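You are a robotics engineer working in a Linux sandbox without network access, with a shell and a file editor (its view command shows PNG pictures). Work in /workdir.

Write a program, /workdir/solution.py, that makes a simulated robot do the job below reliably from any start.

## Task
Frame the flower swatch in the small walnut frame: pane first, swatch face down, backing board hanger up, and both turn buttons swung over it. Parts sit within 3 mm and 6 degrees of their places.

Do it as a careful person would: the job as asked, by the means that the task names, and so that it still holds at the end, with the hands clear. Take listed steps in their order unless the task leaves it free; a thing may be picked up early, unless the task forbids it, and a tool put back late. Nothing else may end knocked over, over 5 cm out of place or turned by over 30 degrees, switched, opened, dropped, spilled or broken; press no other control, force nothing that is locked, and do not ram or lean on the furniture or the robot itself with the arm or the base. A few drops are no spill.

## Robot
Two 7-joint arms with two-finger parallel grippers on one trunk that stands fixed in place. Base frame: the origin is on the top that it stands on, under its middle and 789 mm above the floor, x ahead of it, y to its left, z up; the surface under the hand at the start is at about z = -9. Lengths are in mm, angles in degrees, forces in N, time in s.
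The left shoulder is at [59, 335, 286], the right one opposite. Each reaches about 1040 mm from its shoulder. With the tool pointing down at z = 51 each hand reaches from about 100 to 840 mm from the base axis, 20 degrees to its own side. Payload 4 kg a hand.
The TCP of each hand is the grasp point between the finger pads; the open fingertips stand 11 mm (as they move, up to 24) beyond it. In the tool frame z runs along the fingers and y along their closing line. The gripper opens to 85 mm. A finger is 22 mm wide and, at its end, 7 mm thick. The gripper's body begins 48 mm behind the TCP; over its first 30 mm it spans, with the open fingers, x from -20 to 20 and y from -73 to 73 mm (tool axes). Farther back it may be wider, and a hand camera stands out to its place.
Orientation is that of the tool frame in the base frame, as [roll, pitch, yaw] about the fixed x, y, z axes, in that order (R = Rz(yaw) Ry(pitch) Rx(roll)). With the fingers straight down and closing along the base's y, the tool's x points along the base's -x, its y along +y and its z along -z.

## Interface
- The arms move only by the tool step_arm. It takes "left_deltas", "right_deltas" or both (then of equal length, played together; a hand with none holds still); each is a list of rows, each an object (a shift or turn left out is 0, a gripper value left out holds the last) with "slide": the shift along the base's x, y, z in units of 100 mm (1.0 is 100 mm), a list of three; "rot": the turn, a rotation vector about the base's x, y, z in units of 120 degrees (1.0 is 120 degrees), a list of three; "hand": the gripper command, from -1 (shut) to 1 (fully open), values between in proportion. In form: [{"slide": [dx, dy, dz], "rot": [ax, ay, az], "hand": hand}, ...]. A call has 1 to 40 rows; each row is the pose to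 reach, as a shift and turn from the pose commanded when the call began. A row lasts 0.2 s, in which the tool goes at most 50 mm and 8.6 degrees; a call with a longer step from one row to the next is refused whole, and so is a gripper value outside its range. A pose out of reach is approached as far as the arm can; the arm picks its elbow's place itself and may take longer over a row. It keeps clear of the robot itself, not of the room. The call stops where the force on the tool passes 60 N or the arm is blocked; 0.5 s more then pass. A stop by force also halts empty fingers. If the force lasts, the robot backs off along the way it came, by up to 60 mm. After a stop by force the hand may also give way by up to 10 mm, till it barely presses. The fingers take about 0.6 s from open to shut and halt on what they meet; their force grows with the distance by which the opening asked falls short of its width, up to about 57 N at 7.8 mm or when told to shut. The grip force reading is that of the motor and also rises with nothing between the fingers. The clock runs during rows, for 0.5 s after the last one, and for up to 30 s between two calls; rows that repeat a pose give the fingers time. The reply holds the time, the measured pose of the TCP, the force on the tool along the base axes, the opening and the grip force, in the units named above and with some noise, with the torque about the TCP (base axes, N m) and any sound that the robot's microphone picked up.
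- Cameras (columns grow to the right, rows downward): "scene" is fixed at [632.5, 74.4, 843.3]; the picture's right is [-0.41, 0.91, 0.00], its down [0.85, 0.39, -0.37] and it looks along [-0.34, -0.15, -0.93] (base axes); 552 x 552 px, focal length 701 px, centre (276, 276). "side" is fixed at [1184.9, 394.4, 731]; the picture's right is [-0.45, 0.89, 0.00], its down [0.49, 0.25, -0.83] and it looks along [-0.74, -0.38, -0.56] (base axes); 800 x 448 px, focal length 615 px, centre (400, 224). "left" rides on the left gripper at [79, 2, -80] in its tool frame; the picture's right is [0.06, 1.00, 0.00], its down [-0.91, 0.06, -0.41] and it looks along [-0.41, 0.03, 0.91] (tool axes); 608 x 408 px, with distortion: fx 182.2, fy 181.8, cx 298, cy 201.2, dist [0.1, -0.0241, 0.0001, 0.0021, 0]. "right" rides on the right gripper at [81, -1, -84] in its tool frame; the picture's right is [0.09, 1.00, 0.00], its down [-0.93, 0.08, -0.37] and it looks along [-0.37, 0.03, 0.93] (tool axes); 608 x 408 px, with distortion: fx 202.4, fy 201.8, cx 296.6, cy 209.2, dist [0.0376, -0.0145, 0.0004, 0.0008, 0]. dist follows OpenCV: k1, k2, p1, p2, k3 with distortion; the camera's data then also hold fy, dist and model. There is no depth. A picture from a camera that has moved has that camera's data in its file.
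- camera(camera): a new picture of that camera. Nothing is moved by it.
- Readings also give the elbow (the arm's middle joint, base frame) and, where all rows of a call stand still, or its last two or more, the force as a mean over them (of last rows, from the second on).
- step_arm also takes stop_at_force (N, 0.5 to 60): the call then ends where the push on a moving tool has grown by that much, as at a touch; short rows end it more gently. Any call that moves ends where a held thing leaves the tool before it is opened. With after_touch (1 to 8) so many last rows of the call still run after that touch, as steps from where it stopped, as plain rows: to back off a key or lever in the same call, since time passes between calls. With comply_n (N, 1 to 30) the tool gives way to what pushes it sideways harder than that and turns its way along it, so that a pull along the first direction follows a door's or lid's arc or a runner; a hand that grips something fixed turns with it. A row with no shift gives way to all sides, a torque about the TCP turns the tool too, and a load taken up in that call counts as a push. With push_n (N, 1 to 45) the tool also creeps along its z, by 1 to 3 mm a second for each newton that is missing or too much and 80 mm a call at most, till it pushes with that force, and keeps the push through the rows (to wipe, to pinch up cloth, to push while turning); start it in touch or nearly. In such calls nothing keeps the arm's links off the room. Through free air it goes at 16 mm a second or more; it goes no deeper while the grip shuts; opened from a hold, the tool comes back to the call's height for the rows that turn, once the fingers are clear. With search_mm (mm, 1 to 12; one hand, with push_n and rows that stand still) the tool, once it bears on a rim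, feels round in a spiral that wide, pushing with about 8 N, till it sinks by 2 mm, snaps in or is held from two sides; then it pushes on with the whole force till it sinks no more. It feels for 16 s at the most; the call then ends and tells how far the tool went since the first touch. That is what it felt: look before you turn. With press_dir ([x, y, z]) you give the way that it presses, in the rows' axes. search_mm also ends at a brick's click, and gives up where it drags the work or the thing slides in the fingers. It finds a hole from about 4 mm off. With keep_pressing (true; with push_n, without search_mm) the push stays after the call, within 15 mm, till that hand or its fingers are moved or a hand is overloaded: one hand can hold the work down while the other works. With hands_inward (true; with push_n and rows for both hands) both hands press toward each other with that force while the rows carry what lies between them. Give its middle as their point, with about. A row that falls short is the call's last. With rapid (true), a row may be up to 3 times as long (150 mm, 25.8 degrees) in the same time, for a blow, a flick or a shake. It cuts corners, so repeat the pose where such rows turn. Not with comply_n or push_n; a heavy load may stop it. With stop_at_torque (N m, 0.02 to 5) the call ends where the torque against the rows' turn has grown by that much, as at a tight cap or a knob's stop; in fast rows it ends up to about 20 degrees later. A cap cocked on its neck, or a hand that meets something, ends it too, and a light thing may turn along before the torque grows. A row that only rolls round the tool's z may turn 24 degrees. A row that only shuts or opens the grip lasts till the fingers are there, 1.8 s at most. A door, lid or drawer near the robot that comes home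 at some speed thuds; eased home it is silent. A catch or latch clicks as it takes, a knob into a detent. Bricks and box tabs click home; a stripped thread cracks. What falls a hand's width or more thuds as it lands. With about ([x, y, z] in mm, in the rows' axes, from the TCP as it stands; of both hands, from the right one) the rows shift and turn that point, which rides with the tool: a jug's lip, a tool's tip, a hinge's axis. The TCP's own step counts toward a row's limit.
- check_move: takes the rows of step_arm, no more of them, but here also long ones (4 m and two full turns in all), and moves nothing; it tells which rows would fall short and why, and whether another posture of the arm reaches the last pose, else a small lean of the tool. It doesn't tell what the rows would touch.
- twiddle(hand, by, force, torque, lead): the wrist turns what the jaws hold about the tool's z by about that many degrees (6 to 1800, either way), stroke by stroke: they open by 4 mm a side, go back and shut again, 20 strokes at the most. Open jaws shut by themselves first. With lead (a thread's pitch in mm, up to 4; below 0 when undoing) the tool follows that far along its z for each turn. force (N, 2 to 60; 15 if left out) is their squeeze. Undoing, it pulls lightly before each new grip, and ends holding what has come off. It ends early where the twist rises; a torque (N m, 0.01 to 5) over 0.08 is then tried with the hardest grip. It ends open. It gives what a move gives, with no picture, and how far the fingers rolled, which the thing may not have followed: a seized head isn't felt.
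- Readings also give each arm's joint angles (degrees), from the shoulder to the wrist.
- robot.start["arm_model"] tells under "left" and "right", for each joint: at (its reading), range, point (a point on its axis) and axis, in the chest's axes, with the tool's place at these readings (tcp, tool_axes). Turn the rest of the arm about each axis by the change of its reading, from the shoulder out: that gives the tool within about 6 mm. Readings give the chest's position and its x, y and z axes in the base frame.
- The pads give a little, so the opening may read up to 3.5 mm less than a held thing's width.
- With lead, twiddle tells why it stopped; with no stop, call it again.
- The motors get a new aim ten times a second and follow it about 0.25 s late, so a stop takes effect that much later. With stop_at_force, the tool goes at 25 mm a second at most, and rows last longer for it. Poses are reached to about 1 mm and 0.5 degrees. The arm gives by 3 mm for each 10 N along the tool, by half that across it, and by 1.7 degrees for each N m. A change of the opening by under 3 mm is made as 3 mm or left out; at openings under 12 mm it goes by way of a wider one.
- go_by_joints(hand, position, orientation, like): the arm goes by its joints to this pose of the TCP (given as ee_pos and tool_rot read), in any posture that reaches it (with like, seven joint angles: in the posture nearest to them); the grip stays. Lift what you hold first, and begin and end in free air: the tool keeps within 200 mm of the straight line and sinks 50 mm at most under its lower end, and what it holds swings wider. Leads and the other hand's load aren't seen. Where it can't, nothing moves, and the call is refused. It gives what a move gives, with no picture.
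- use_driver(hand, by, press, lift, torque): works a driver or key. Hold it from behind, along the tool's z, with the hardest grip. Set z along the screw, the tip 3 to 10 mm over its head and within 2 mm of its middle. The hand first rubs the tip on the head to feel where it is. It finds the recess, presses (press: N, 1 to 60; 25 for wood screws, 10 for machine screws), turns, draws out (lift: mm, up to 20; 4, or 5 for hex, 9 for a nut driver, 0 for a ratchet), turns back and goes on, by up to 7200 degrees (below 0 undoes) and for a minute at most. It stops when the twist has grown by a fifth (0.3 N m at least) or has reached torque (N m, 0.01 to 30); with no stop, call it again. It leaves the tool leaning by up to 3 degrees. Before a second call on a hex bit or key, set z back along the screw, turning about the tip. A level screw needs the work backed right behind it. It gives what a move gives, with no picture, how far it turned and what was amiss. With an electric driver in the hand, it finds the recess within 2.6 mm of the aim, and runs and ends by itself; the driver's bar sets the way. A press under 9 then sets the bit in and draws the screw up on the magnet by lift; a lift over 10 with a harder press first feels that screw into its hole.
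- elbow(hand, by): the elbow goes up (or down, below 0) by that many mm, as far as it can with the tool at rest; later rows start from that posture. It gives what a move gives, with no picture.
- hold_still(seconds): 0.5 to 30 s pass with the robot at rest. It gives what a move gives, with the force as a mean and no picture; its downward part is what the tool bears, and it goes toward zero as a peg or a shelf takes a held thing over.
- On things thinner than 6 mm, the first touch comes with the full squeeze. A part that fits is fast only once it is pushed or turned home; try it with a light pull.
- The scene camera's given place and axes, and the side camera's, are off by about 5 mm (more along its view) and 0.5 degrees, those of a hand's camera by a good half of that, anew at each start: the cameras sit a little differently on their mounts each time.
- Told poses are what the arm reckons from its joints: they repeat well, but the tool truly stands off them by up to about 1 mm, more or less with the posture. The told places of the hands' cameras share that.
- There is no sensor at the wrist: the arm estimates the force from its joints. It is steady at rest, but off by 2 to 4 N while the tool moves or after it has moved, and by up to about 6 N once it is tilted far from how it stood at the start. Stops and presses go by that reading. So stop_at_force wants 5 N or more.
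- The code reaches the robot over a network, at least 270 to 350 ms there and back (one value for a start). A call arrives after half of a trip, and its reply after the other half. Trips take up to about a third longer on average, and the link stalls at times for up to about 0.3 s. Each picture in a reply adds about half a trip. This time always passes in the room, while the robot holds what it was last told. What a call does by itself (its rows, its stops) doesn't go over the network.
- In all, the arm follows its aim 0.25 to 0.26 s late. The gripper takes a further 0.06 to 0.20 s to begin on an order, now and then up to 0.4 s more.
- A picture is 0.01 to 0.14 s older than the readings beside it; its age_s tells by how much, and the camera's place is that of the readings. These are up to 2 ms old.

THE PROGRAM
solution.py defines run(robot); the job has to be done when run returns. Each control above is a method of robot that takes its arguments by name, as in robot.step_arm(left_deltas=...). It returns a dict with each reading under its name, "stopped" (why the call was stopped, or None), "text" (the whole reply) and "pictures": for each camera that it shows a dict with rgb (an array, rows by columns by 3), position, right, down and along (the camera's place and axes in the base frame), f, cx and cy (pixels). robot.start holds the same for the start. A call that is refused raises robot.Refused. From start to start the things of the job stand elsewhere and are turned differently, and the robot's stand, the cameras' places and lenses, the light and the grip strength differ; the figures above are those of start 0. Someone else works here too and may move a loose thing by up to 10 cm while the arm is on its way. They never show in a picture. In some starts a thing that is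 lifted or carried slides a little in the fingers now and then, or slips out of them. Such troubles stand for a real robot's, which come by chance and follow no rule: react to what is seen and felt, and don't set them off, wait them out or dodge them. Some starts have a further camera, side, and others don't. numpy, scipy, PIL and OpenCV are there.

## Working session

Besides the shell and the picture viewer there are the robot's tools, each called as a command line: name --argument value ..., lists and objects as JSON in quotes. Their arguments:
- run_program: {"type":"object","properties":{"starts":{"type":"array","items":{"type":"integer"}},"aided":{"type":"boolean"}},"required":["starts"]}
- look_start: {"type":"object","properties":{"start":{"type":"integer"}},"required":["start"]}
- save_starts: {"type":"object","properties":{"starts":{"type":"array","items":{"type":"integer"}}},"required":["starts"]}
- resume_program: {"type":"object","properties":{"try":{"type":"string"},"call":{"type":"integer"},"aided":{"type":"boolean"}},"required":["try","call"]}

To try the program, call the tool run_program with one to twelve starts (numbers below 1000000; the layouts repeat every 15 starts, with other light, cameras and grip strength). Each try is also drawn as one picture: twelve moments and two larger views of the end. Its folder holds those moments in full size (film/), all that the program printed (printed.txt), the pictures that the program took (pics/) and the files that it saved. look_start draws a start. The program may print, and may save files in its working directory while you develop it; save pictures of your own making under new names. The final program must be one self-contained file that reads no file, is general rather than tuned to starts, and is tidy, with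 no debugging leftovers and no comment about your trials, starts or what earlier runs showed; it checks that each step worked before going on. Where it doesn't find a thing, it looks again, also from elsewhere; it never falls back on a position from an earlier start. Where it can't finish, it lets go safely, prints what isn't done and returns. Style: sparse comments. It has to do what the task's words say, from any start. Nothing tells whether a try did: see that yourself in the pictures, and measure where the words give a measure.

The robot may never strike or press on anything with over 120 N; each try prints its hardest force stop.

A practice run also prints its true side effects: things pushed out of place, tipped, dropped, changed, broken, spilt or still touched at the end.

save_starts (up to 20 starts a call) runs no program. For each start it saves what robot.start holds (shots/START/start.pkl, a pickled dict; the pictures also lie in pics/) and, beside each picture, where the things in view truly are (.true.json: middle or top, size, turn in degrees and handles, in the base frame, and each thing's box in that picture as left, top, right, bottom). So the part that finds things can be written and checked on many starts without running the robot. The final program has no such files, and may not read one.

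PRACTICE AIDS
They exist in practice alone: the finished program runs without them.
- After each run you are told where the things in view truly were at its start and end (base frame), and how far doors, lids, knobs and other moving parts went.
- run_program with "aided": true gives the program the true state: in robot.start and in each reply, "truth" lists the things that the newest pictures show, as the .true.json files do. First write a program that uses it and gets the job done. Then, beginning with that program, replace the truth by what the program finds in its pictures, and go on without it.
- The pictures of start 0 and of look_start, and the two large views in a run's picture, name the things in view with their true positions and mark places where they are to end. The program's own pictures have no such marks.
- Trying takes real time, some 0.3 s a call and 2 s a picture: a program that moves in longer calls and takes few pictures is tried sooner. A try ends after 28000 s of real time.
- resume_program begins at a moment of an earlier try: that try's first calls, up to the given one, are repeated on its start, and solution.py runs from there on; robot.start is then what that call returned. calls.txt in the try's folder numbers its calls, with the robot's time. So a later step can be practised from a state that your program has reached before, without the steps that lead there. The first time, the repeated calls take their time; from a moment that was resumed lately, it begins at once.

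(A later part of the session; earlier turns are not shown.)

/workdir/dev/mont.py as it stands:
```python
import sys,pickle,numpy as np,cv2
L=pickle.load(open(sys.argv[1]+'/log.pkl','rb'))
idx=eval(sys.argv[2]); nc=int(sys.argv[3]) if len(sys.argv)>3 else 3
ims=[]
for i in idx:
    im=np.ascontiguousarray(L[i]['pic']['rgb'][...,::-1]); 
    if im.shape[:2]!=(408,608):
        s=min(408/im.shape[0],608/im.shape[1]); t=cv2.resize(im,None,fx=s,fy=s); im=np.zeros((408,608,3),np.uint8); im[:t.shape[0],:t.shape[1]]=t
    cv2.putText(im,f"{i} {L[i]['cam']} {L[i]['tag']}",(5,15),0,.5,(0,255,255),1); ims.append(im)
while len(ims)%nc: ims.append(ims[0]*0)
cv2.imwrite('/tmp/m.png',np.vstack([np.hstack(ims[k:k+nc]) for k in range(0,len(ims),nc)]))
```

View /tmp/m.png

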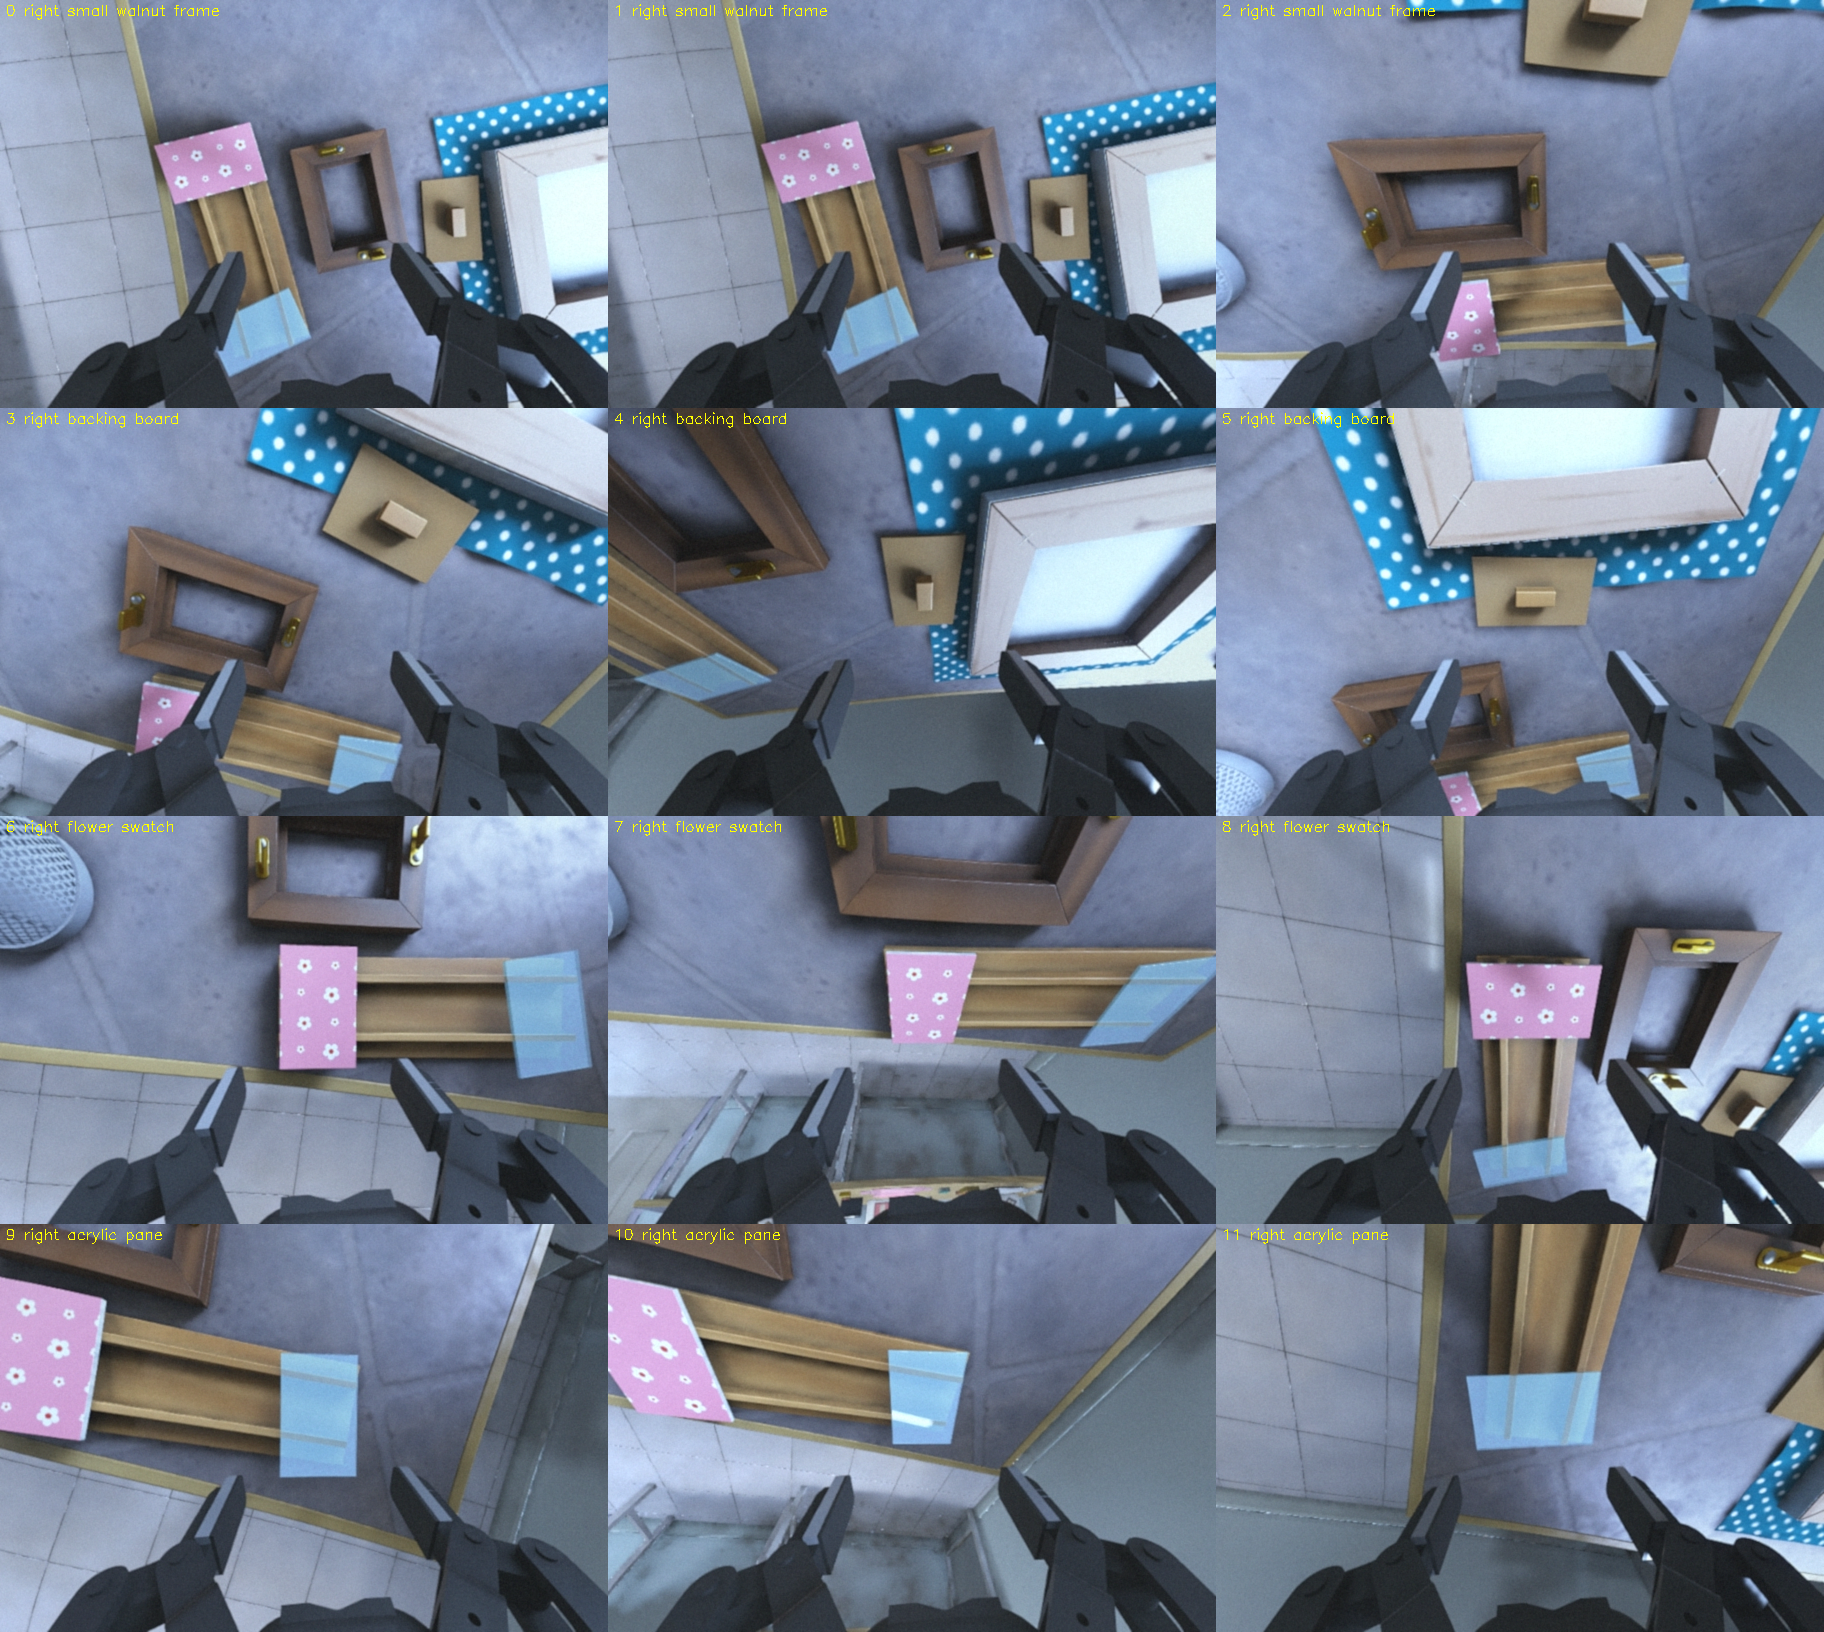

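```bash
cd /workdir; python3 - <<'E'
import pickle,cv2,numpy as np
L=pickle.load(open('runs/002_start1/log.pkl','rb'))
def crop(i,x,y,w,h,s):
    im=L[i]['pic']['rgb'][y:y+h,x:x+w,::-1]
    im=(255*(im/255.)**0.7).astype(np.uint8)
    return cv2.resize(im,None,fx=s,fy=s,interpolation=cv2.INTER_CUBIC)
a=np.hstack([crop(2,105,120,240,180,4),crop(3,100,110,240,180,4)])
b=np.hstack([crop(6,220,0,240,180,4),crop(8,350,105,240,180,4)])
c=np.hstack([crop(11,520,10,80,60,8),crop(3,100,175,80,60,8),crop(3,360,80,80,60,8)])
cv2.imwrite('/tmp/z.png',np.vstack([a,b,c]))
E
python3 dev/mont.py runs/002_start1 'range(12,20)'
```

```text
(no output)
```

View /tmp/z.png

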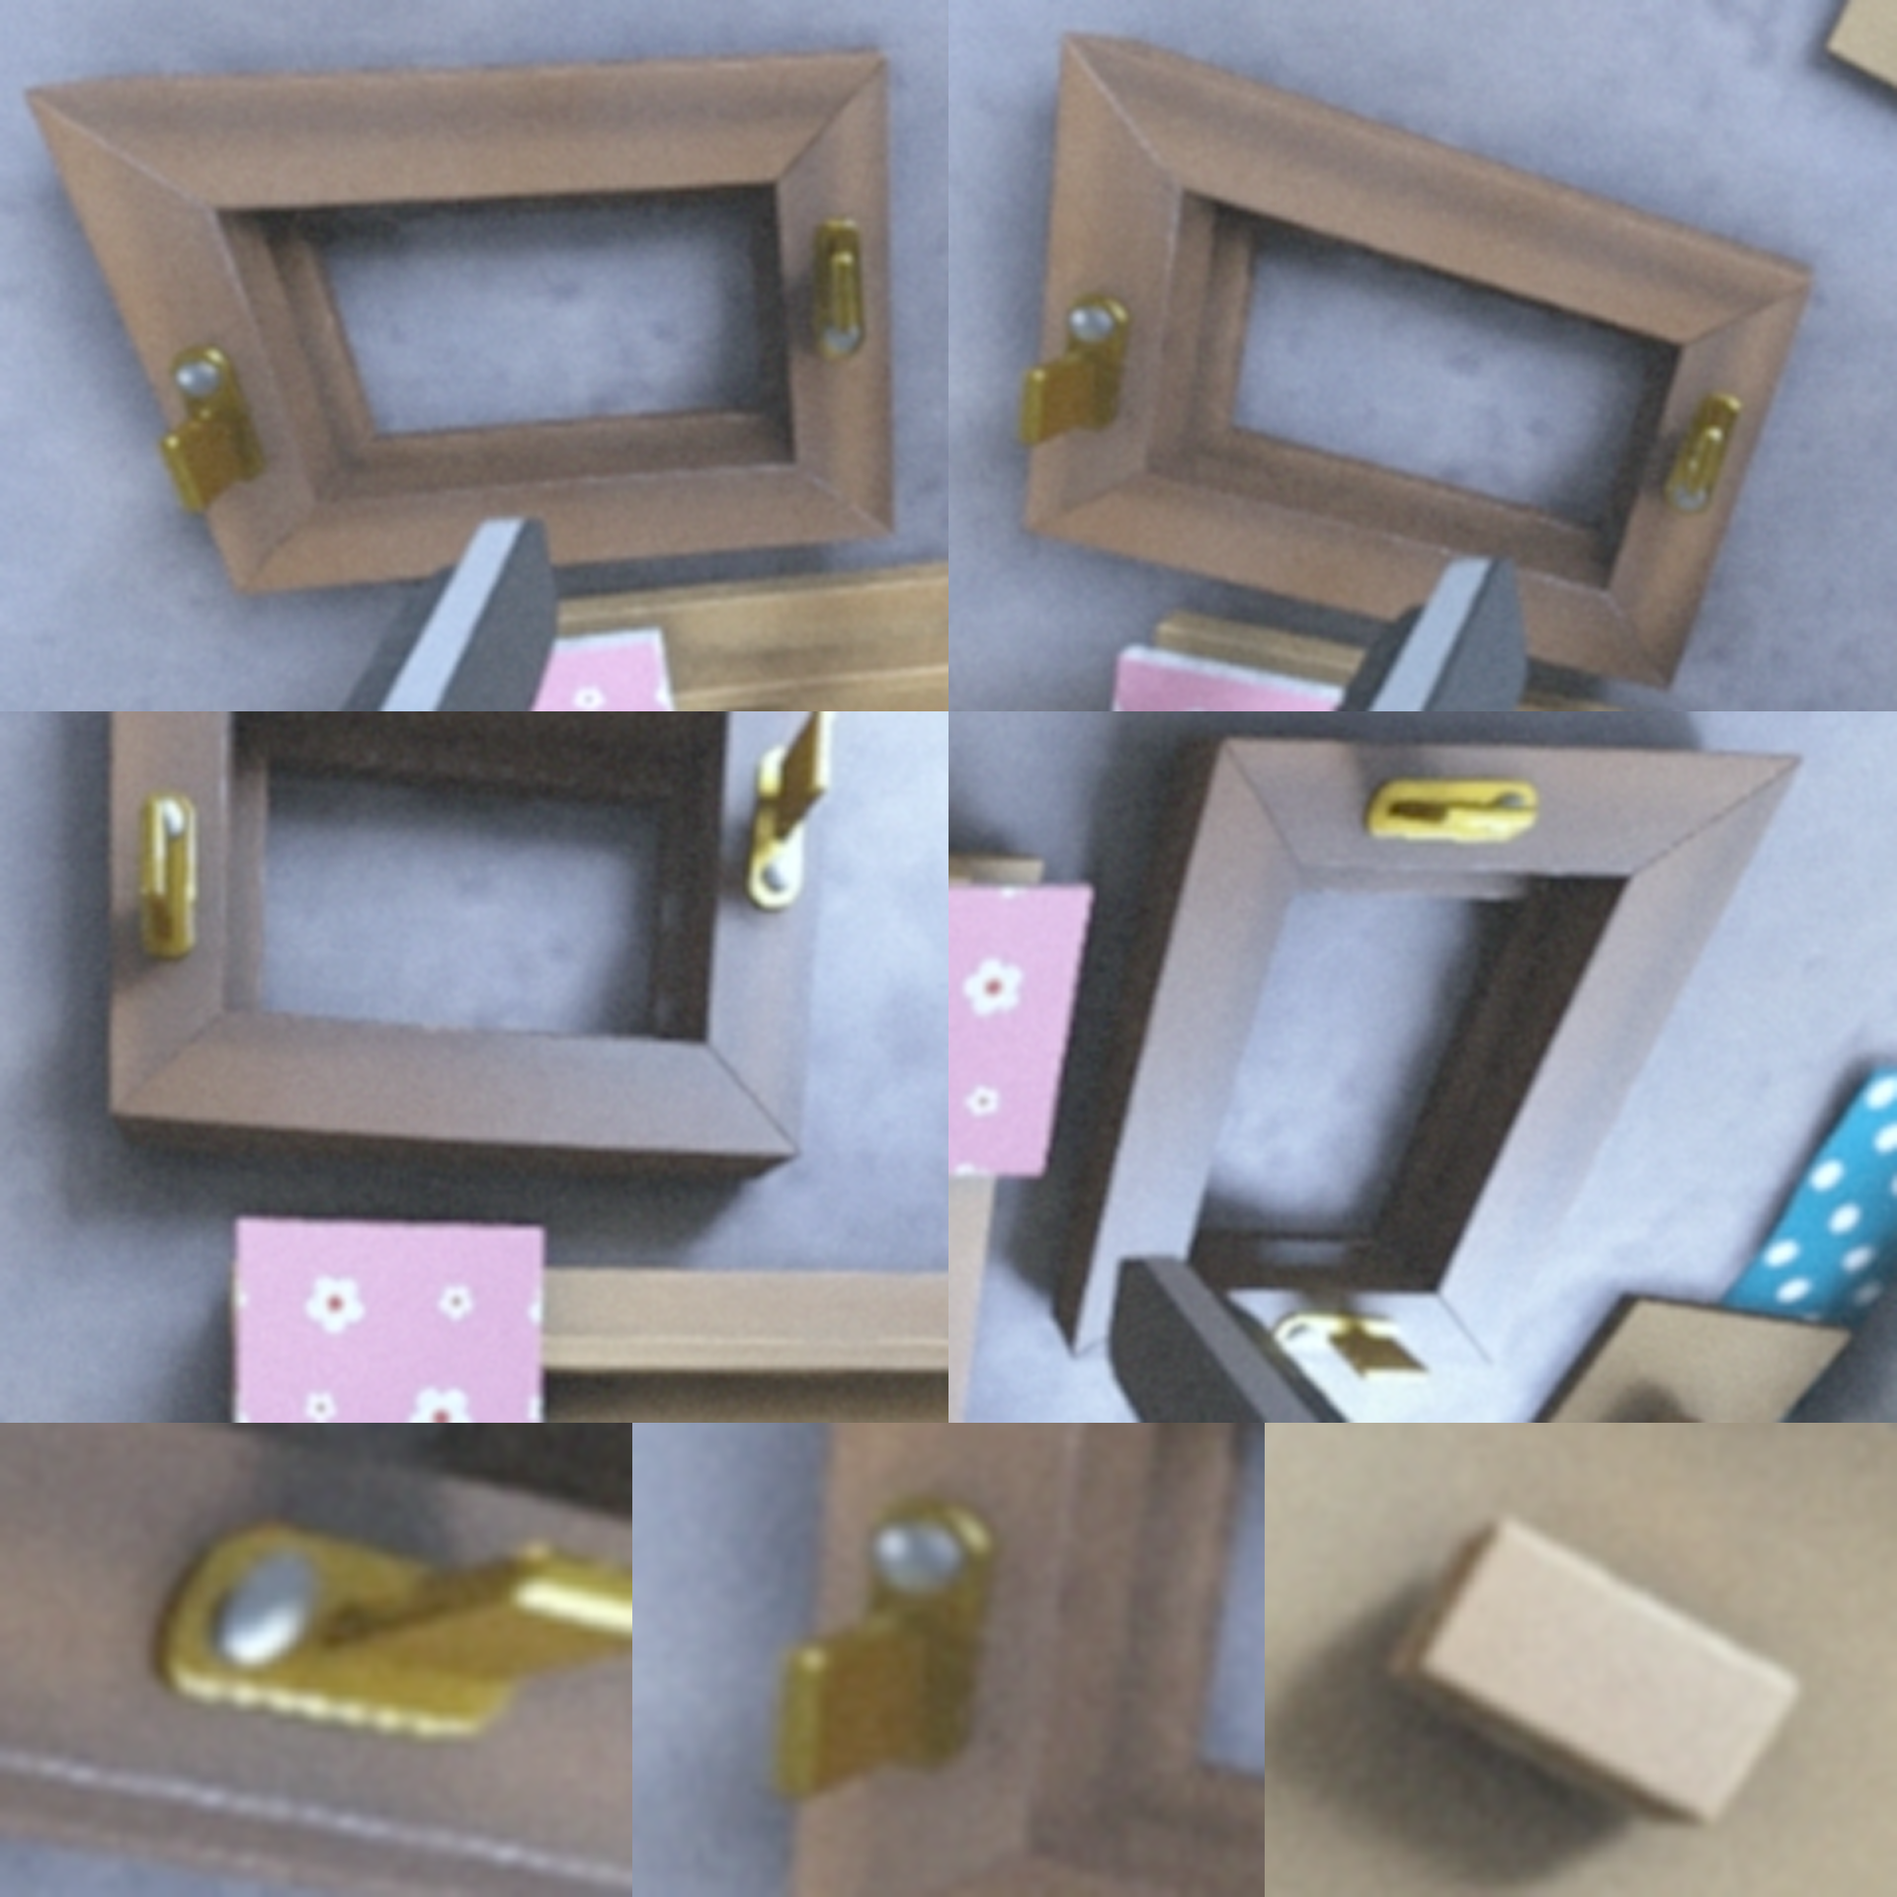

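View /tmp/m.png

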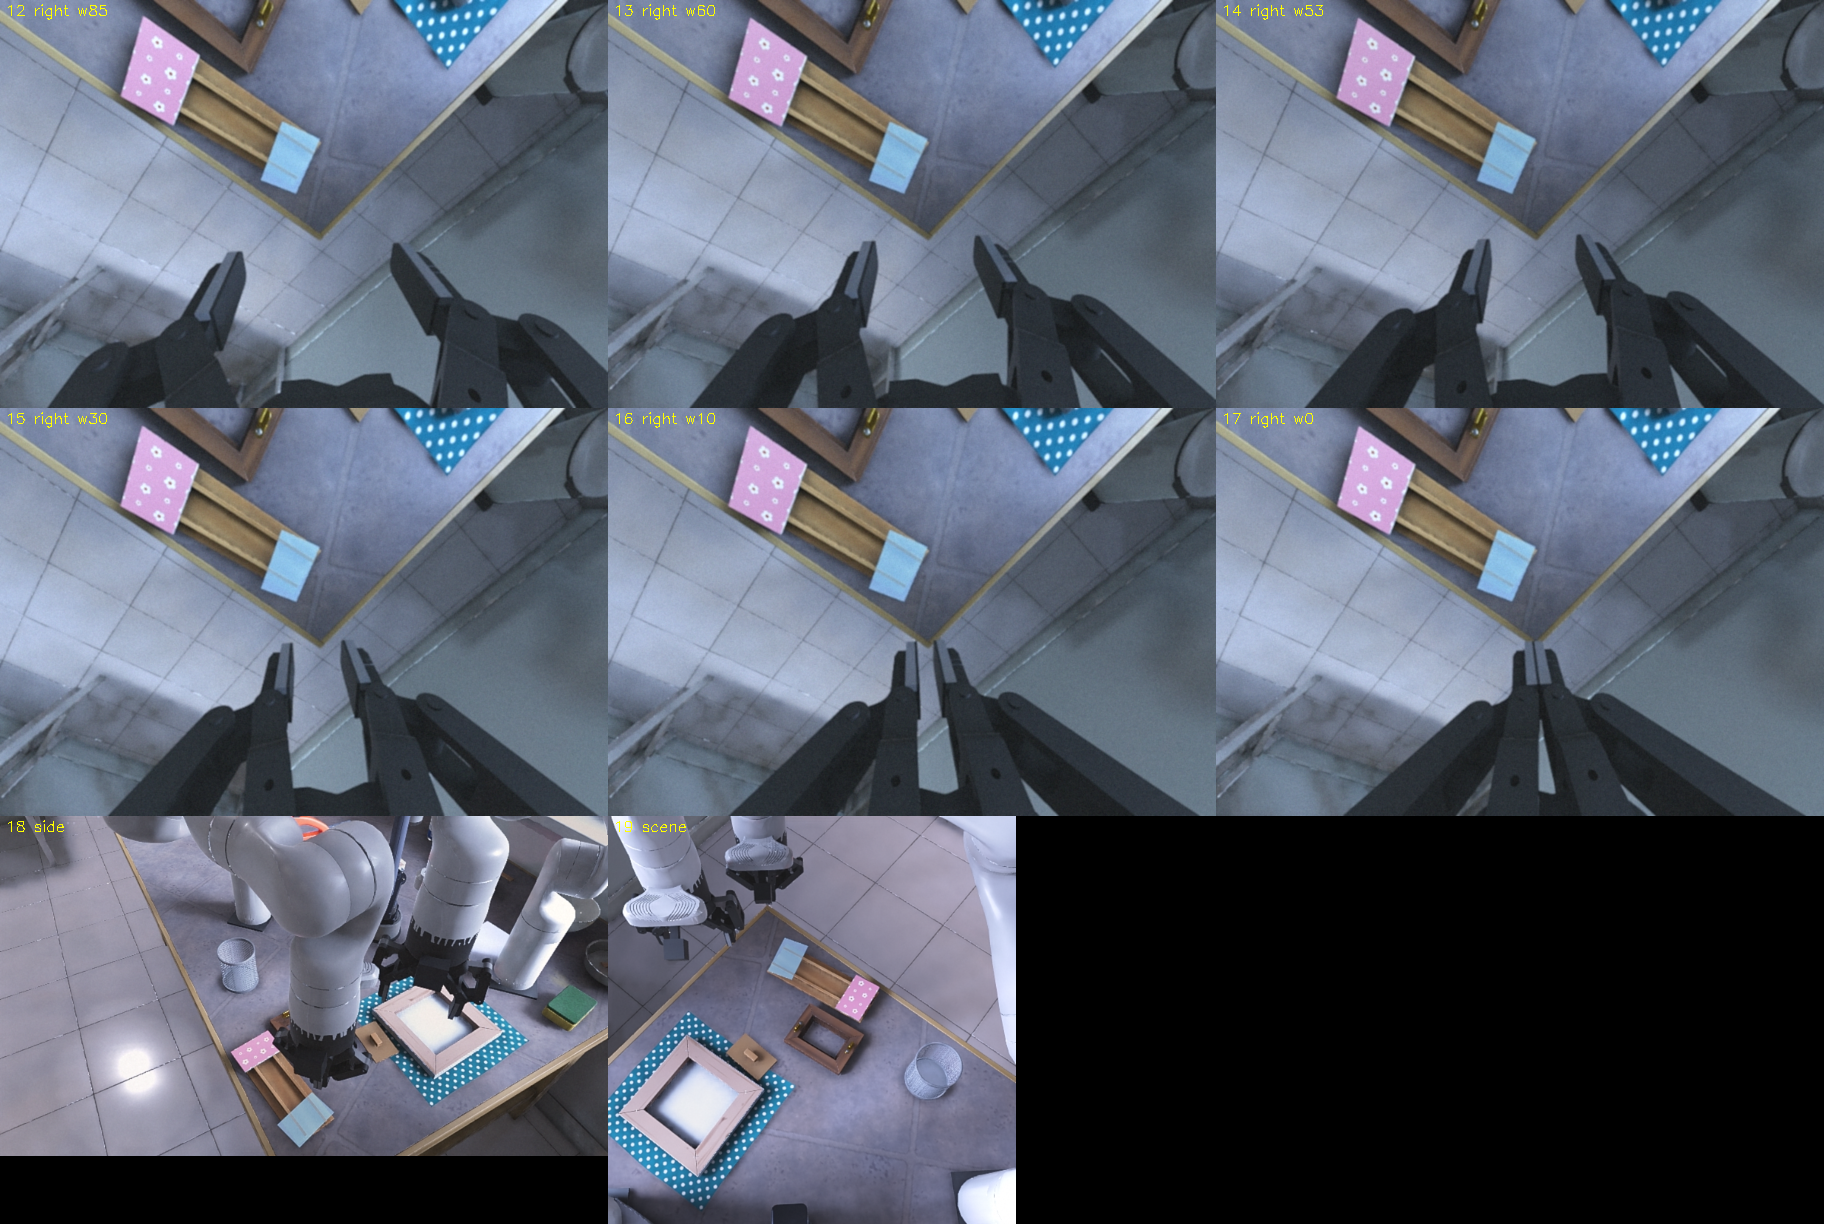

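```bash
cd /workdir; python3 - <<'E'
import pickle,cv2,numpy as np
ims=[pickle.load(open(f'shots/{s}/start.pkl','rb'))['pictures']['side']['rgb'][...,::-1] for s in (4,7,9,13,14,19)]
print([i.shape for i in ims])
cv2.imwrite('/tmp/m.png',np.vstack([np.hstack(ims[k:k+2]) for k in (0,2,4)]))
L=pickle.load(open('runs/002_start1/log.pkl','rb'))
def back(p,uv,z):
    K=np.array([[p['f'],0,p['cx']],[0,p['fy'],p['cy']],[0,0,1]])
    n=cv2.undistortPoints(np.array(uv,float).reshape(-1,1,2),K,np.array(p['dist'])).reshape(-1,2)
    d=n[:,:1]*p['right']+n[:,1:]*p['down']+p['along']
    return p['position']+d*((z-p['position'][2])/d[:,2:])
def sides(P): return np.round(np.linalg.norm(P-np.roll(P,-1,0),axis=1),1),np.round(P.mean(0),1)
f=lambda a,o:(np.array(a)+.5)/4-.5+o
print(sides(back(L[2]['pic'],f([(25,93),(897,58),(904,537),(245,601)],(105,120)),8.3)))
print(sides(back(L[2]['pic'],f([(218,212),(787,184),(805,469),(322,510)],(105,120)),8.3)))
print(sides(back(L[3]['pic'],f([(118,36),(873,286),(729,695),(76,533)],(100,110)),8.3)))
print(sides(back(L[3]['pic'],f([(236,188),(743,352),(668,598),(198,473)],(100,110)),8.3)))
a=L[12]['pic']['rgb'][225:408,130:530,::-1]
b=pickle.load(open('shots/0/start.pkl','rb'))['pictures']['right']['rgb'][225:408,100:500,::-1]
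cv2.imwrite('/tmp/z.png',cv2.resize((255*(np.vstack([a,b])/255.)**.6).astype(np.uint8),None,fx=4,fy=4,interpolation=cv2.INTER_CUBIC))
E
```

```text
[(448, 800, 3), (448, 800, 3), (448, 800, 3), (448, 800, 3), (448, 800, 3), (448, 800, 3)]
(array([126.9,  93.7, 126.7,  95. ]), array([374.9, -70.9,   8.3]))
(array([88.9, 56.7, 89.1, 57.2]), array([375.2, -71. ,   8.3]))
(array([126.5,  93.8, 127.2,  94. ]), array([374.4, -71.1,   8.3]))
(array([88.8, 55.5, 89.7, 56.2]), array([374.5, -71. ,   8.3]))
```

View /tmp/m.png

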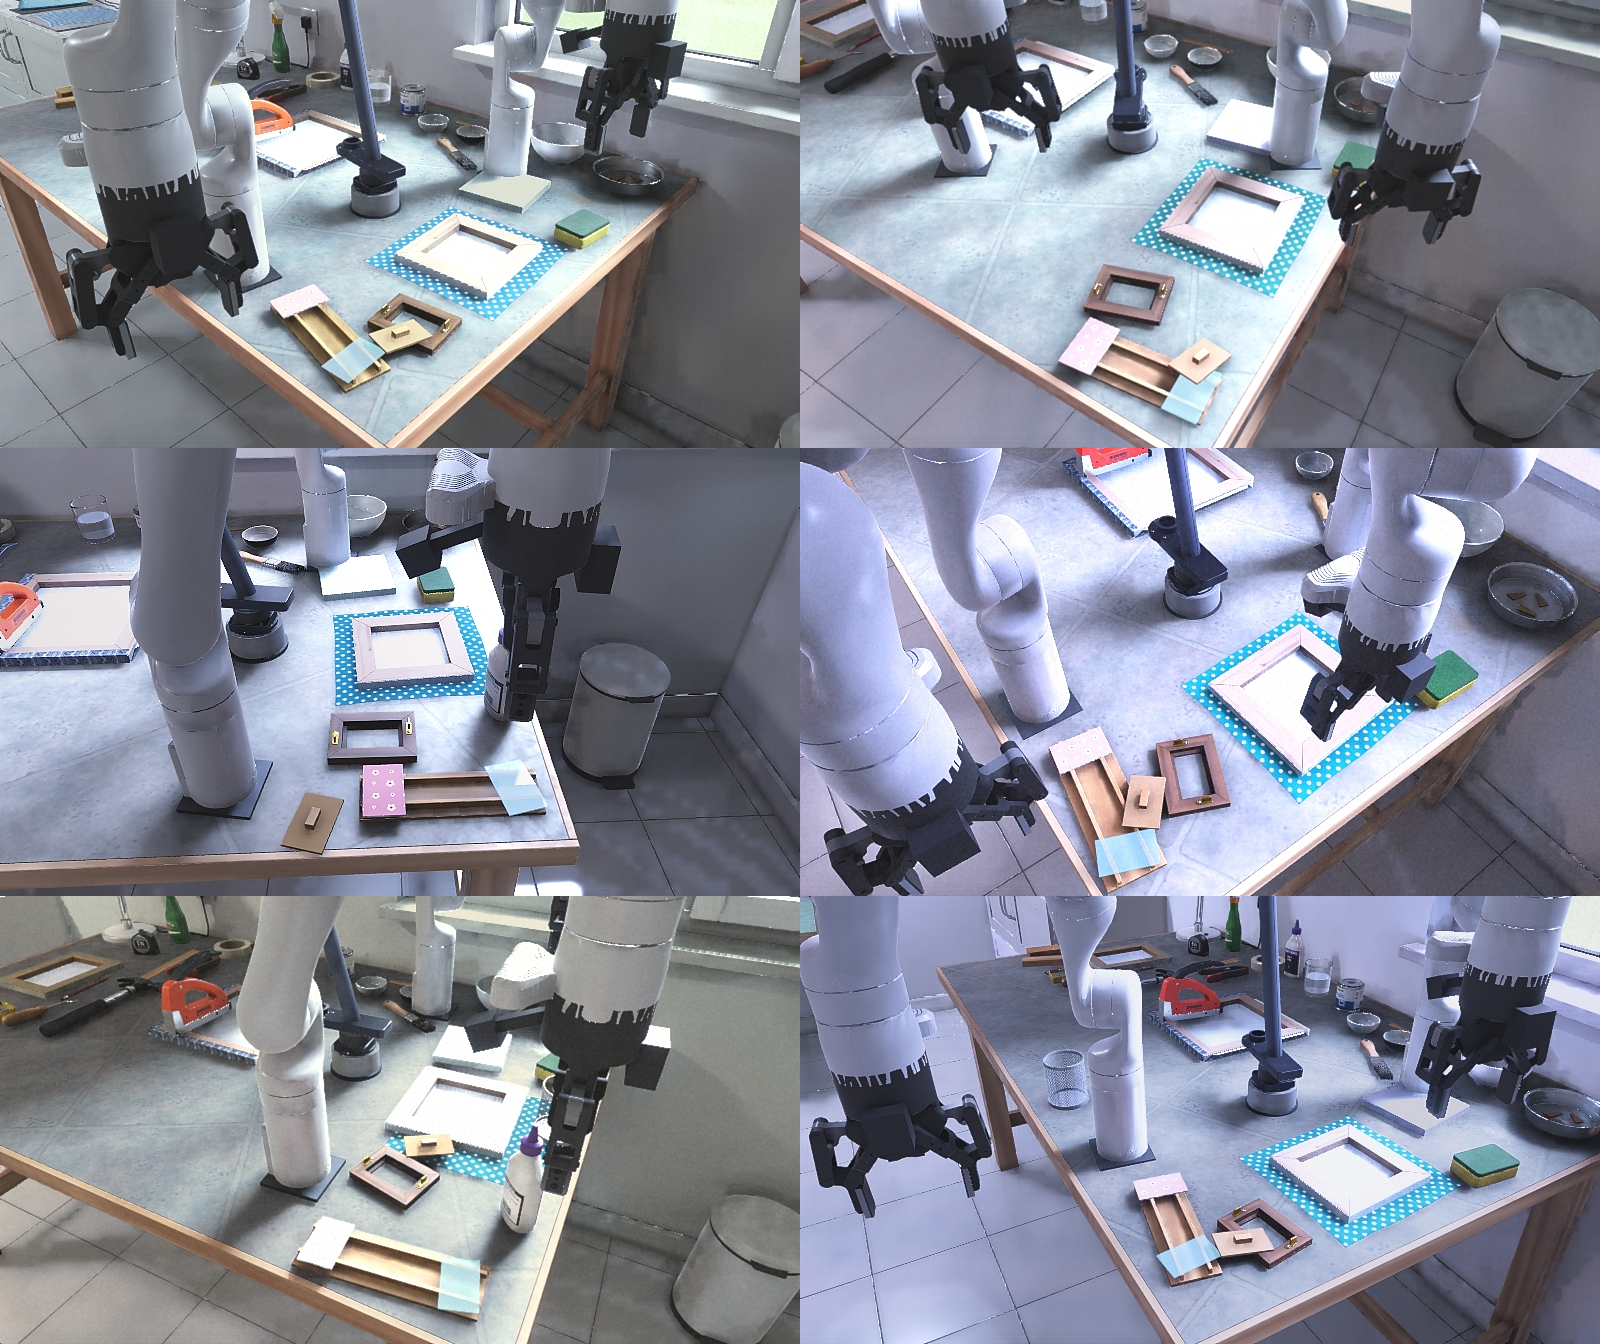

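View /tmp/z.png

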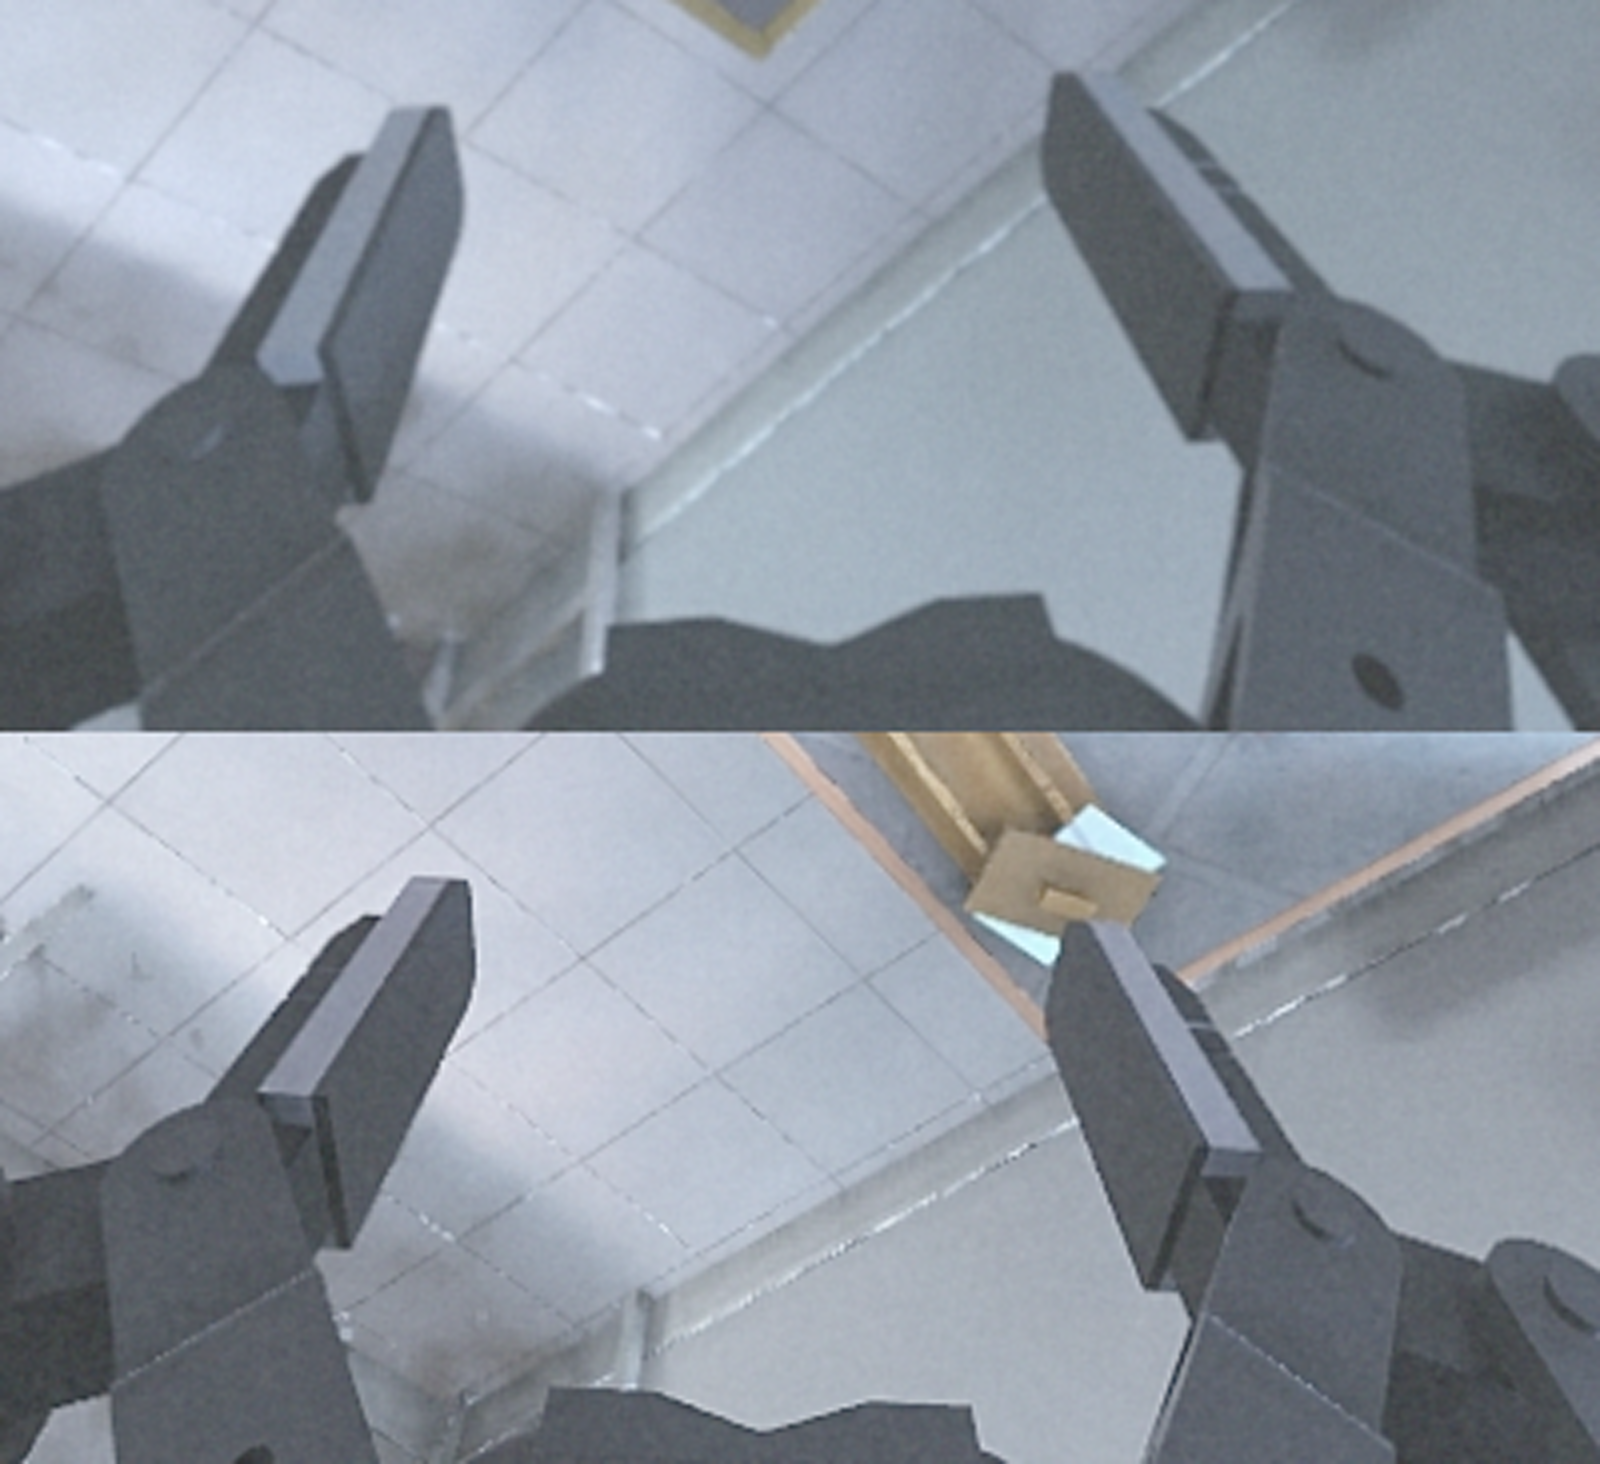

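```bash
cd /workdir; cat > dev/a_geom.py <<'E'
"""Frames the flower swatch: pane, swatch face down, backing board, then both turn buttons."""
import itertools

import cv2
import numpy as np
from scipy import ndimage
from scipy.spatial.transform import Rotation

X, Y, Z = np.eye(3)


# ---------------------------------------------------------------- geometry

def norm(v):
    return np.linalg.norm(v, axis=-1)


def unit(v):
    return v / np.maximum(norm(v), 1e-9)[..., None]


def wrap(angle, period=360):
    return (angle + period / 2) % period - period / 2


def bearing(v):
    return np.degrees(np.arctan2(v[1], v[0]))


def angle_between(a, b):
    return np.degrees(np.arccos(np.clip(unit(a) @ unit(b), -1, 1)))


def shift(v):
    T = np.eye(4)
    T[:3, 3] = v
    return T


def turn(v):
    T = np.eye(4)
    T[:3, :3] = cv2.Rodrigues(np.radians(np.asarray(v, float)))[0]
    return T


def turn_about(point, v):
    return shift(point) @ turn(v) @ shift(-np.asarray(point))


def rotvec(R):
    return Rotation.from_matrix(R[:3, :3]).as_rotvec(degrees=True)


def inv(T):
    return np.linalg.inv(T)


def pos(T):
    return T[:3, 3]


def apply(T, points):
    return np.asarray(points, float) @ T[:3, :3].T + T[:3, 3]


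def flat_pose(centre, yaw):
    return shift(centre) @ turn(Z * yaw)


def yaw_of(T):
    return bearing(T[:3, 0])


def tilt_of(T):
    return angle_between(T[:3, 2], Z)


def gap(a, b):
    """Distance and angle between two poses."""
    return norm(pos(a) - pos(b)), norm(rotvec(a[:3, :3] @ b[:3, :3].T))


DOWN = turn(X * 180)
HALF_TURN = turn(Z * 180)


def tool_pose(point, heading, swing=(0, 0, 0)):
    """A tool that points down with its camera toward heading, then swung aside."""
    return shift(point) @ turn(swing) @ turn(Z * heading) @ DOWN


def split_pose(T):
    swing = unit(np.cross(-Z, T[:3, 2])) * angle_between(-Z, T[:3, 2])
    return pos(T), yaw_of(turn(-swing) @ T), swing

E
cat > dev/x_mech.py <<'E'
import pickle
def tip(w): return 11+(np.sqrt(57.15**2-(w/2-5)**2)-43.1)*13/13.8
class Bot:
    def __init__(s,robot):
        s.r=robot; s.last=dict(robot.start); s.log=[]; s.T={}; s.upd(robot.start)
        s.S={h:np.array(robot.start['arm_model'][h]['point'][1])+robot.start['chest position'] for h in('left','right')}
    def upd(s,rep):
        s.last.update(rep)
        for t in rep.get('truth') or []: s.T[t['name']]=t
    def pose(s,h):
        T=shift(s.last[h+'_ee_pos']); T[:3,:3]=Rotation.from_euler('xyz',s.last[h+'_tool_rot'],degrees=True).as_matrix(); return T
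    def line(s,h,a,b,step=35,dturn=7.5):
        p,ha,sa=split_pose(a); q,hb,sb=split_pose(b)
        az=lambda T: bearing(apply(T,[0,0,-309])-s.S[h])
        dh=wrap(hb-az(b))+az(b)-wrap(ha-az(a))-az(a)
        if gap(a,b)[1]<15: dh=wrap(dh)
        n=int(max(1,np.ceil(norm(q-p)/step),np.ceil((abs(dh)+norm(sb-sa))/dturn)))
        return [tool_pose(p+(q-p)*t,ha+dh*t,sa+(sb-sa)*t) for t in np.arange(1,n+1)/n]
    def row(s,a,T): return {'slide':list((pos(T)-pos(a))/100),'rot':list(rotvec(T[:3,:3]@a[:3,:3].T)/120)}
    def follow(s,h,path,tag='',**kw):
        if not kw: path=path+path[-1:]
        for k in range(0,len(path),20):
            a=s.pose(h)
            rep=s.r.step_arm(**{h+'_deltas':[s.row(a,T) for T in path[k:k+20]]},**kw); s.upd(rep)
            extra=[l for l in rep['text'].split('\n') if not l.startswith(('left_','right_','time_s','chest'))]
            if rep['stopped'] or extra: break
        b=s.pose(h)
        print(tag,h,np.round(pos(path[-1]),1),'err',np.round(pos(b)-pos(path[-1]),1),np.round(rotvec(b[:3,:3]@path[-1][:3,:3].T),2),rep['stopped'],'F',s.last[h+'_force'],s.last[h+'_moment'],'open',s.last[h+'_opening'],s.last[h+'_grasp_force'],'t',s.last['time_s'],np.round(s.last[h+'_joint angles']),extra)
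    def move(s,h,T,tag='',step=35,**kw): s.follow(h,s.line(h,s.pose(h),T,step),tag,**kw)
    def grip(s,h,w):
        rep=s.r.step_arm(**{h+'_deltas':[{'hand':w/42.5-1}]*2}); s.upd(rep); print('grip',h,w,s.last[h+'_opening'],s.last[h+'_grasp_force'],s.last[h+'_force'],s.last['stopped'],[l for l in rep['text'].split('\n') if not l.startswith(('left_','right_','time_s','chest'))])
    def snap(s,c,tag=''):
        rep=s.r.camera(camera=c); s.upd(rep)
        s.log.append(dict(tag=tag,cam=c,pic=rep['pictures'][c],last={k:v for k,v in s.last.items() if k!='pictures'},truth=dict(s.T)))
    def save(s): pickle.dump(s.log,open('log.pkl','wb'))
    def thing(s,n,top=True):
        t=s.T[n]; print('   ',n,t['centre'],t['yaw'],t['tilt'],t['foot_top_z']); return flat_pose([*t['centre'][:2],t['foot_top_z'][1 if top else 0]],t['yaw'])
    def facing(s,h,P):
        return P if abs(wrap(yaw_of(P)-bearing(pos(P)-s.S[h])))<90 else P@HALF_TURN
F,PA,SW,BO='small walnut frame','acrylic pane','flower swatch','backing board'
def run(robot):
    b=Bot(robot)
    try: job(b)
    finally: b.save()
def pick(b,h,n,depth):
    for k in range(2):
        P=b.facing(h,b.thing(n,False)); w=b.T[n]['size'][1]
        G=P@shift(Z*(tip(w)-depth))@DOWN
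        b.move(h,shift(Z*60)@G@shift(X*(-80 if k==0 else 0)),'hover'); b.snap(h,n)
    b.grip(h,w+12); b.move(h,shift(Z*8)@G); b.move(h,G,'down',step=4); b.grip(h,w-3); b.snap(h,'grip'); b.thing(n)
    b.move(h,shift(Z*50)@G,'lift',step=15); b.snap(h,'held'); b.thing(n)
    return inv(G)@P
def place(b,h,n,H,w,clear):
    for k in range(2):
        P=b.facing(h,b.thing(F)); G=P@inv(H)
        if abs(wrap(yaw_of(G)-yaw_of(P)))>90: G=P@HALF_TURN@inv(H)
        b.move(h,shift(Z*(50 if k==0 else 20))@G@shift(X*(-80 if k==0 else 0)),'over'); b.snap(h,'over'); b.thing(n)
    d=np.array(b.T[F]['centre'])-b.T[n]['centre']; d[2]=0
    if norm(d)>1.5: G=shift(d)@G
    G=shift(Z*clear)@G
    b.move(h,G,'set',step=6); b.move(h,G,'set'); b.snap(h,'set'); b.thing(n)
    b.grip(h,w+8); b.move(h,shift(Z*60)@G); b.grip(h,85); b.snap(h,'after'); b.thing(n); b.thing(F)
def job(b):
    b.move('left',tool_pose([400,330,300],150),'park')
    h='right'
    b.move(h,tool_pose([400,-150,200],90),'x')
    tz=b.T[F]['foot_top_z'][0]
    spot=np.array([270,-100,tz])
    b.move(h,tool_pose(spot+Z*150,90),'x')
    for w in (85,66,54,12,0):
        b.move(h,tool_pose(spot+Z*(tip(w)+8),90),'x'); b.grip(h,w)
        for d in (1,0,-1,-2,-3):
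            b.move(h,tool_pose(spot+Z*(tip(w)+d),90),'  touch %d'%d,step=3)
    b.move(h,tool_pose(spot+Z*(tip(w)+8),90),'x')
    b.move(h,tool_pose(spot+Z*(tip(w)-8),90),'stop',step=2,stop_at_force=5)
    b.move(h,tool_pose(spot+Z*120,90),'x'); b.grip(h,85)
    w=b.T[PA]['size'][1]
    H=pick(b,h,PA,2); place(b,h,PA,H,w,2.5)
    H=pick(b,h,SW,4)
    # handover along y, cameras to +x
    A=tool_pose([400,-110,150],0,X*90); b.move(h,shift(Z*80)@b.pose(h)); b.move(h,A,'present'); b.snap(h,'present')
    S=A@H
    Hb=shift([27,0,tip(w)-3])@DOWN
    Sb=S@shift(Z*2.6)@DOWN
    B=Sb@inv(Hb)
    b.move('left',B@shift(-Z*50),'meet'); b.snap('left','meet'); b.snap('right','meet'); b.snap('side')
    b.grip('left',w+14); b.move('left',B,'take',step=10); b.snap('left','take'); b.grip('left',w-3); print(b.last['right_force']); b.snap('side'); b.snap('scene')
    b.grip(h,w+14); b.move(h,A@shift(-Z*60),'back'); b.snap('left','got'); b.thing(SW)
    b.move(h,tool_pose([420,-480,280],0),'park')
    h='left'
    b.move(h,tool_pose([400,-60,120],-30),'x')
    place(b,h,SW,Hb,w,3.5)
    for k in range(2):
        P=b.facing(h,b.thing(BO,False)); G=P@shift(Z*(tip(12)+5))@DOWN
        b.move(h,shift(Z*60)@G@shift(X*(-80 if k==0 else 0)),'hover'); b.snap(h,'board')
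    b.grip(h,28); b.move(h,G,'down',step=12); b.grip(h,5); b.move(h,shift(Z*50)@G,'lift',step=15); b.snap(h,'held')
    place(b,h,BO,inv(G)@P,14,-2.5)
    for n in('left turn button','right turn button'):
        t=b.T[n]; print(t); pv=np.array(t['pivot']); d=np.array(t['centre'])-pv; d[2]=0
        Fp=b.thing(F); inward=Fp[:3,0]*np.sign(Fp[:3,0]@(pos(Fp)-pv)); d=Fp[:3,1]*np.sign(Fp[:3,1]@d)
        by=wrap(bearing(inward)-bearing(d)); print('by',by)
        pv[2]=pos(Fp)[2]
        G=b.facing(h,flat_pose(pv+d*12+Z*(tip(3)+5),bearing(d)))@DOWN
        b.move(h,shift(Z*35)@G,'above'); b.snap(h,'button'); b.grip(h,13); b.move(h,G,'down',step=10); b.grip(h,0); b.snap(h,'button')
        for k in range(3):
            b.follow(h,[turn_about(pv,Z*by*(k*5+j)/15)@G for j in range(1,6)],'turn'); print(b.T[n]['now']); b.thing(F)
        b.grip(h,13); b.move(h,shift(Z*45)@b.pose(h)); b.grip(h,85); b.snap(h,'turned')
E
cat dev/a_geom.py dev/x_mech.py > solution.py
```

```text
(no output)
```

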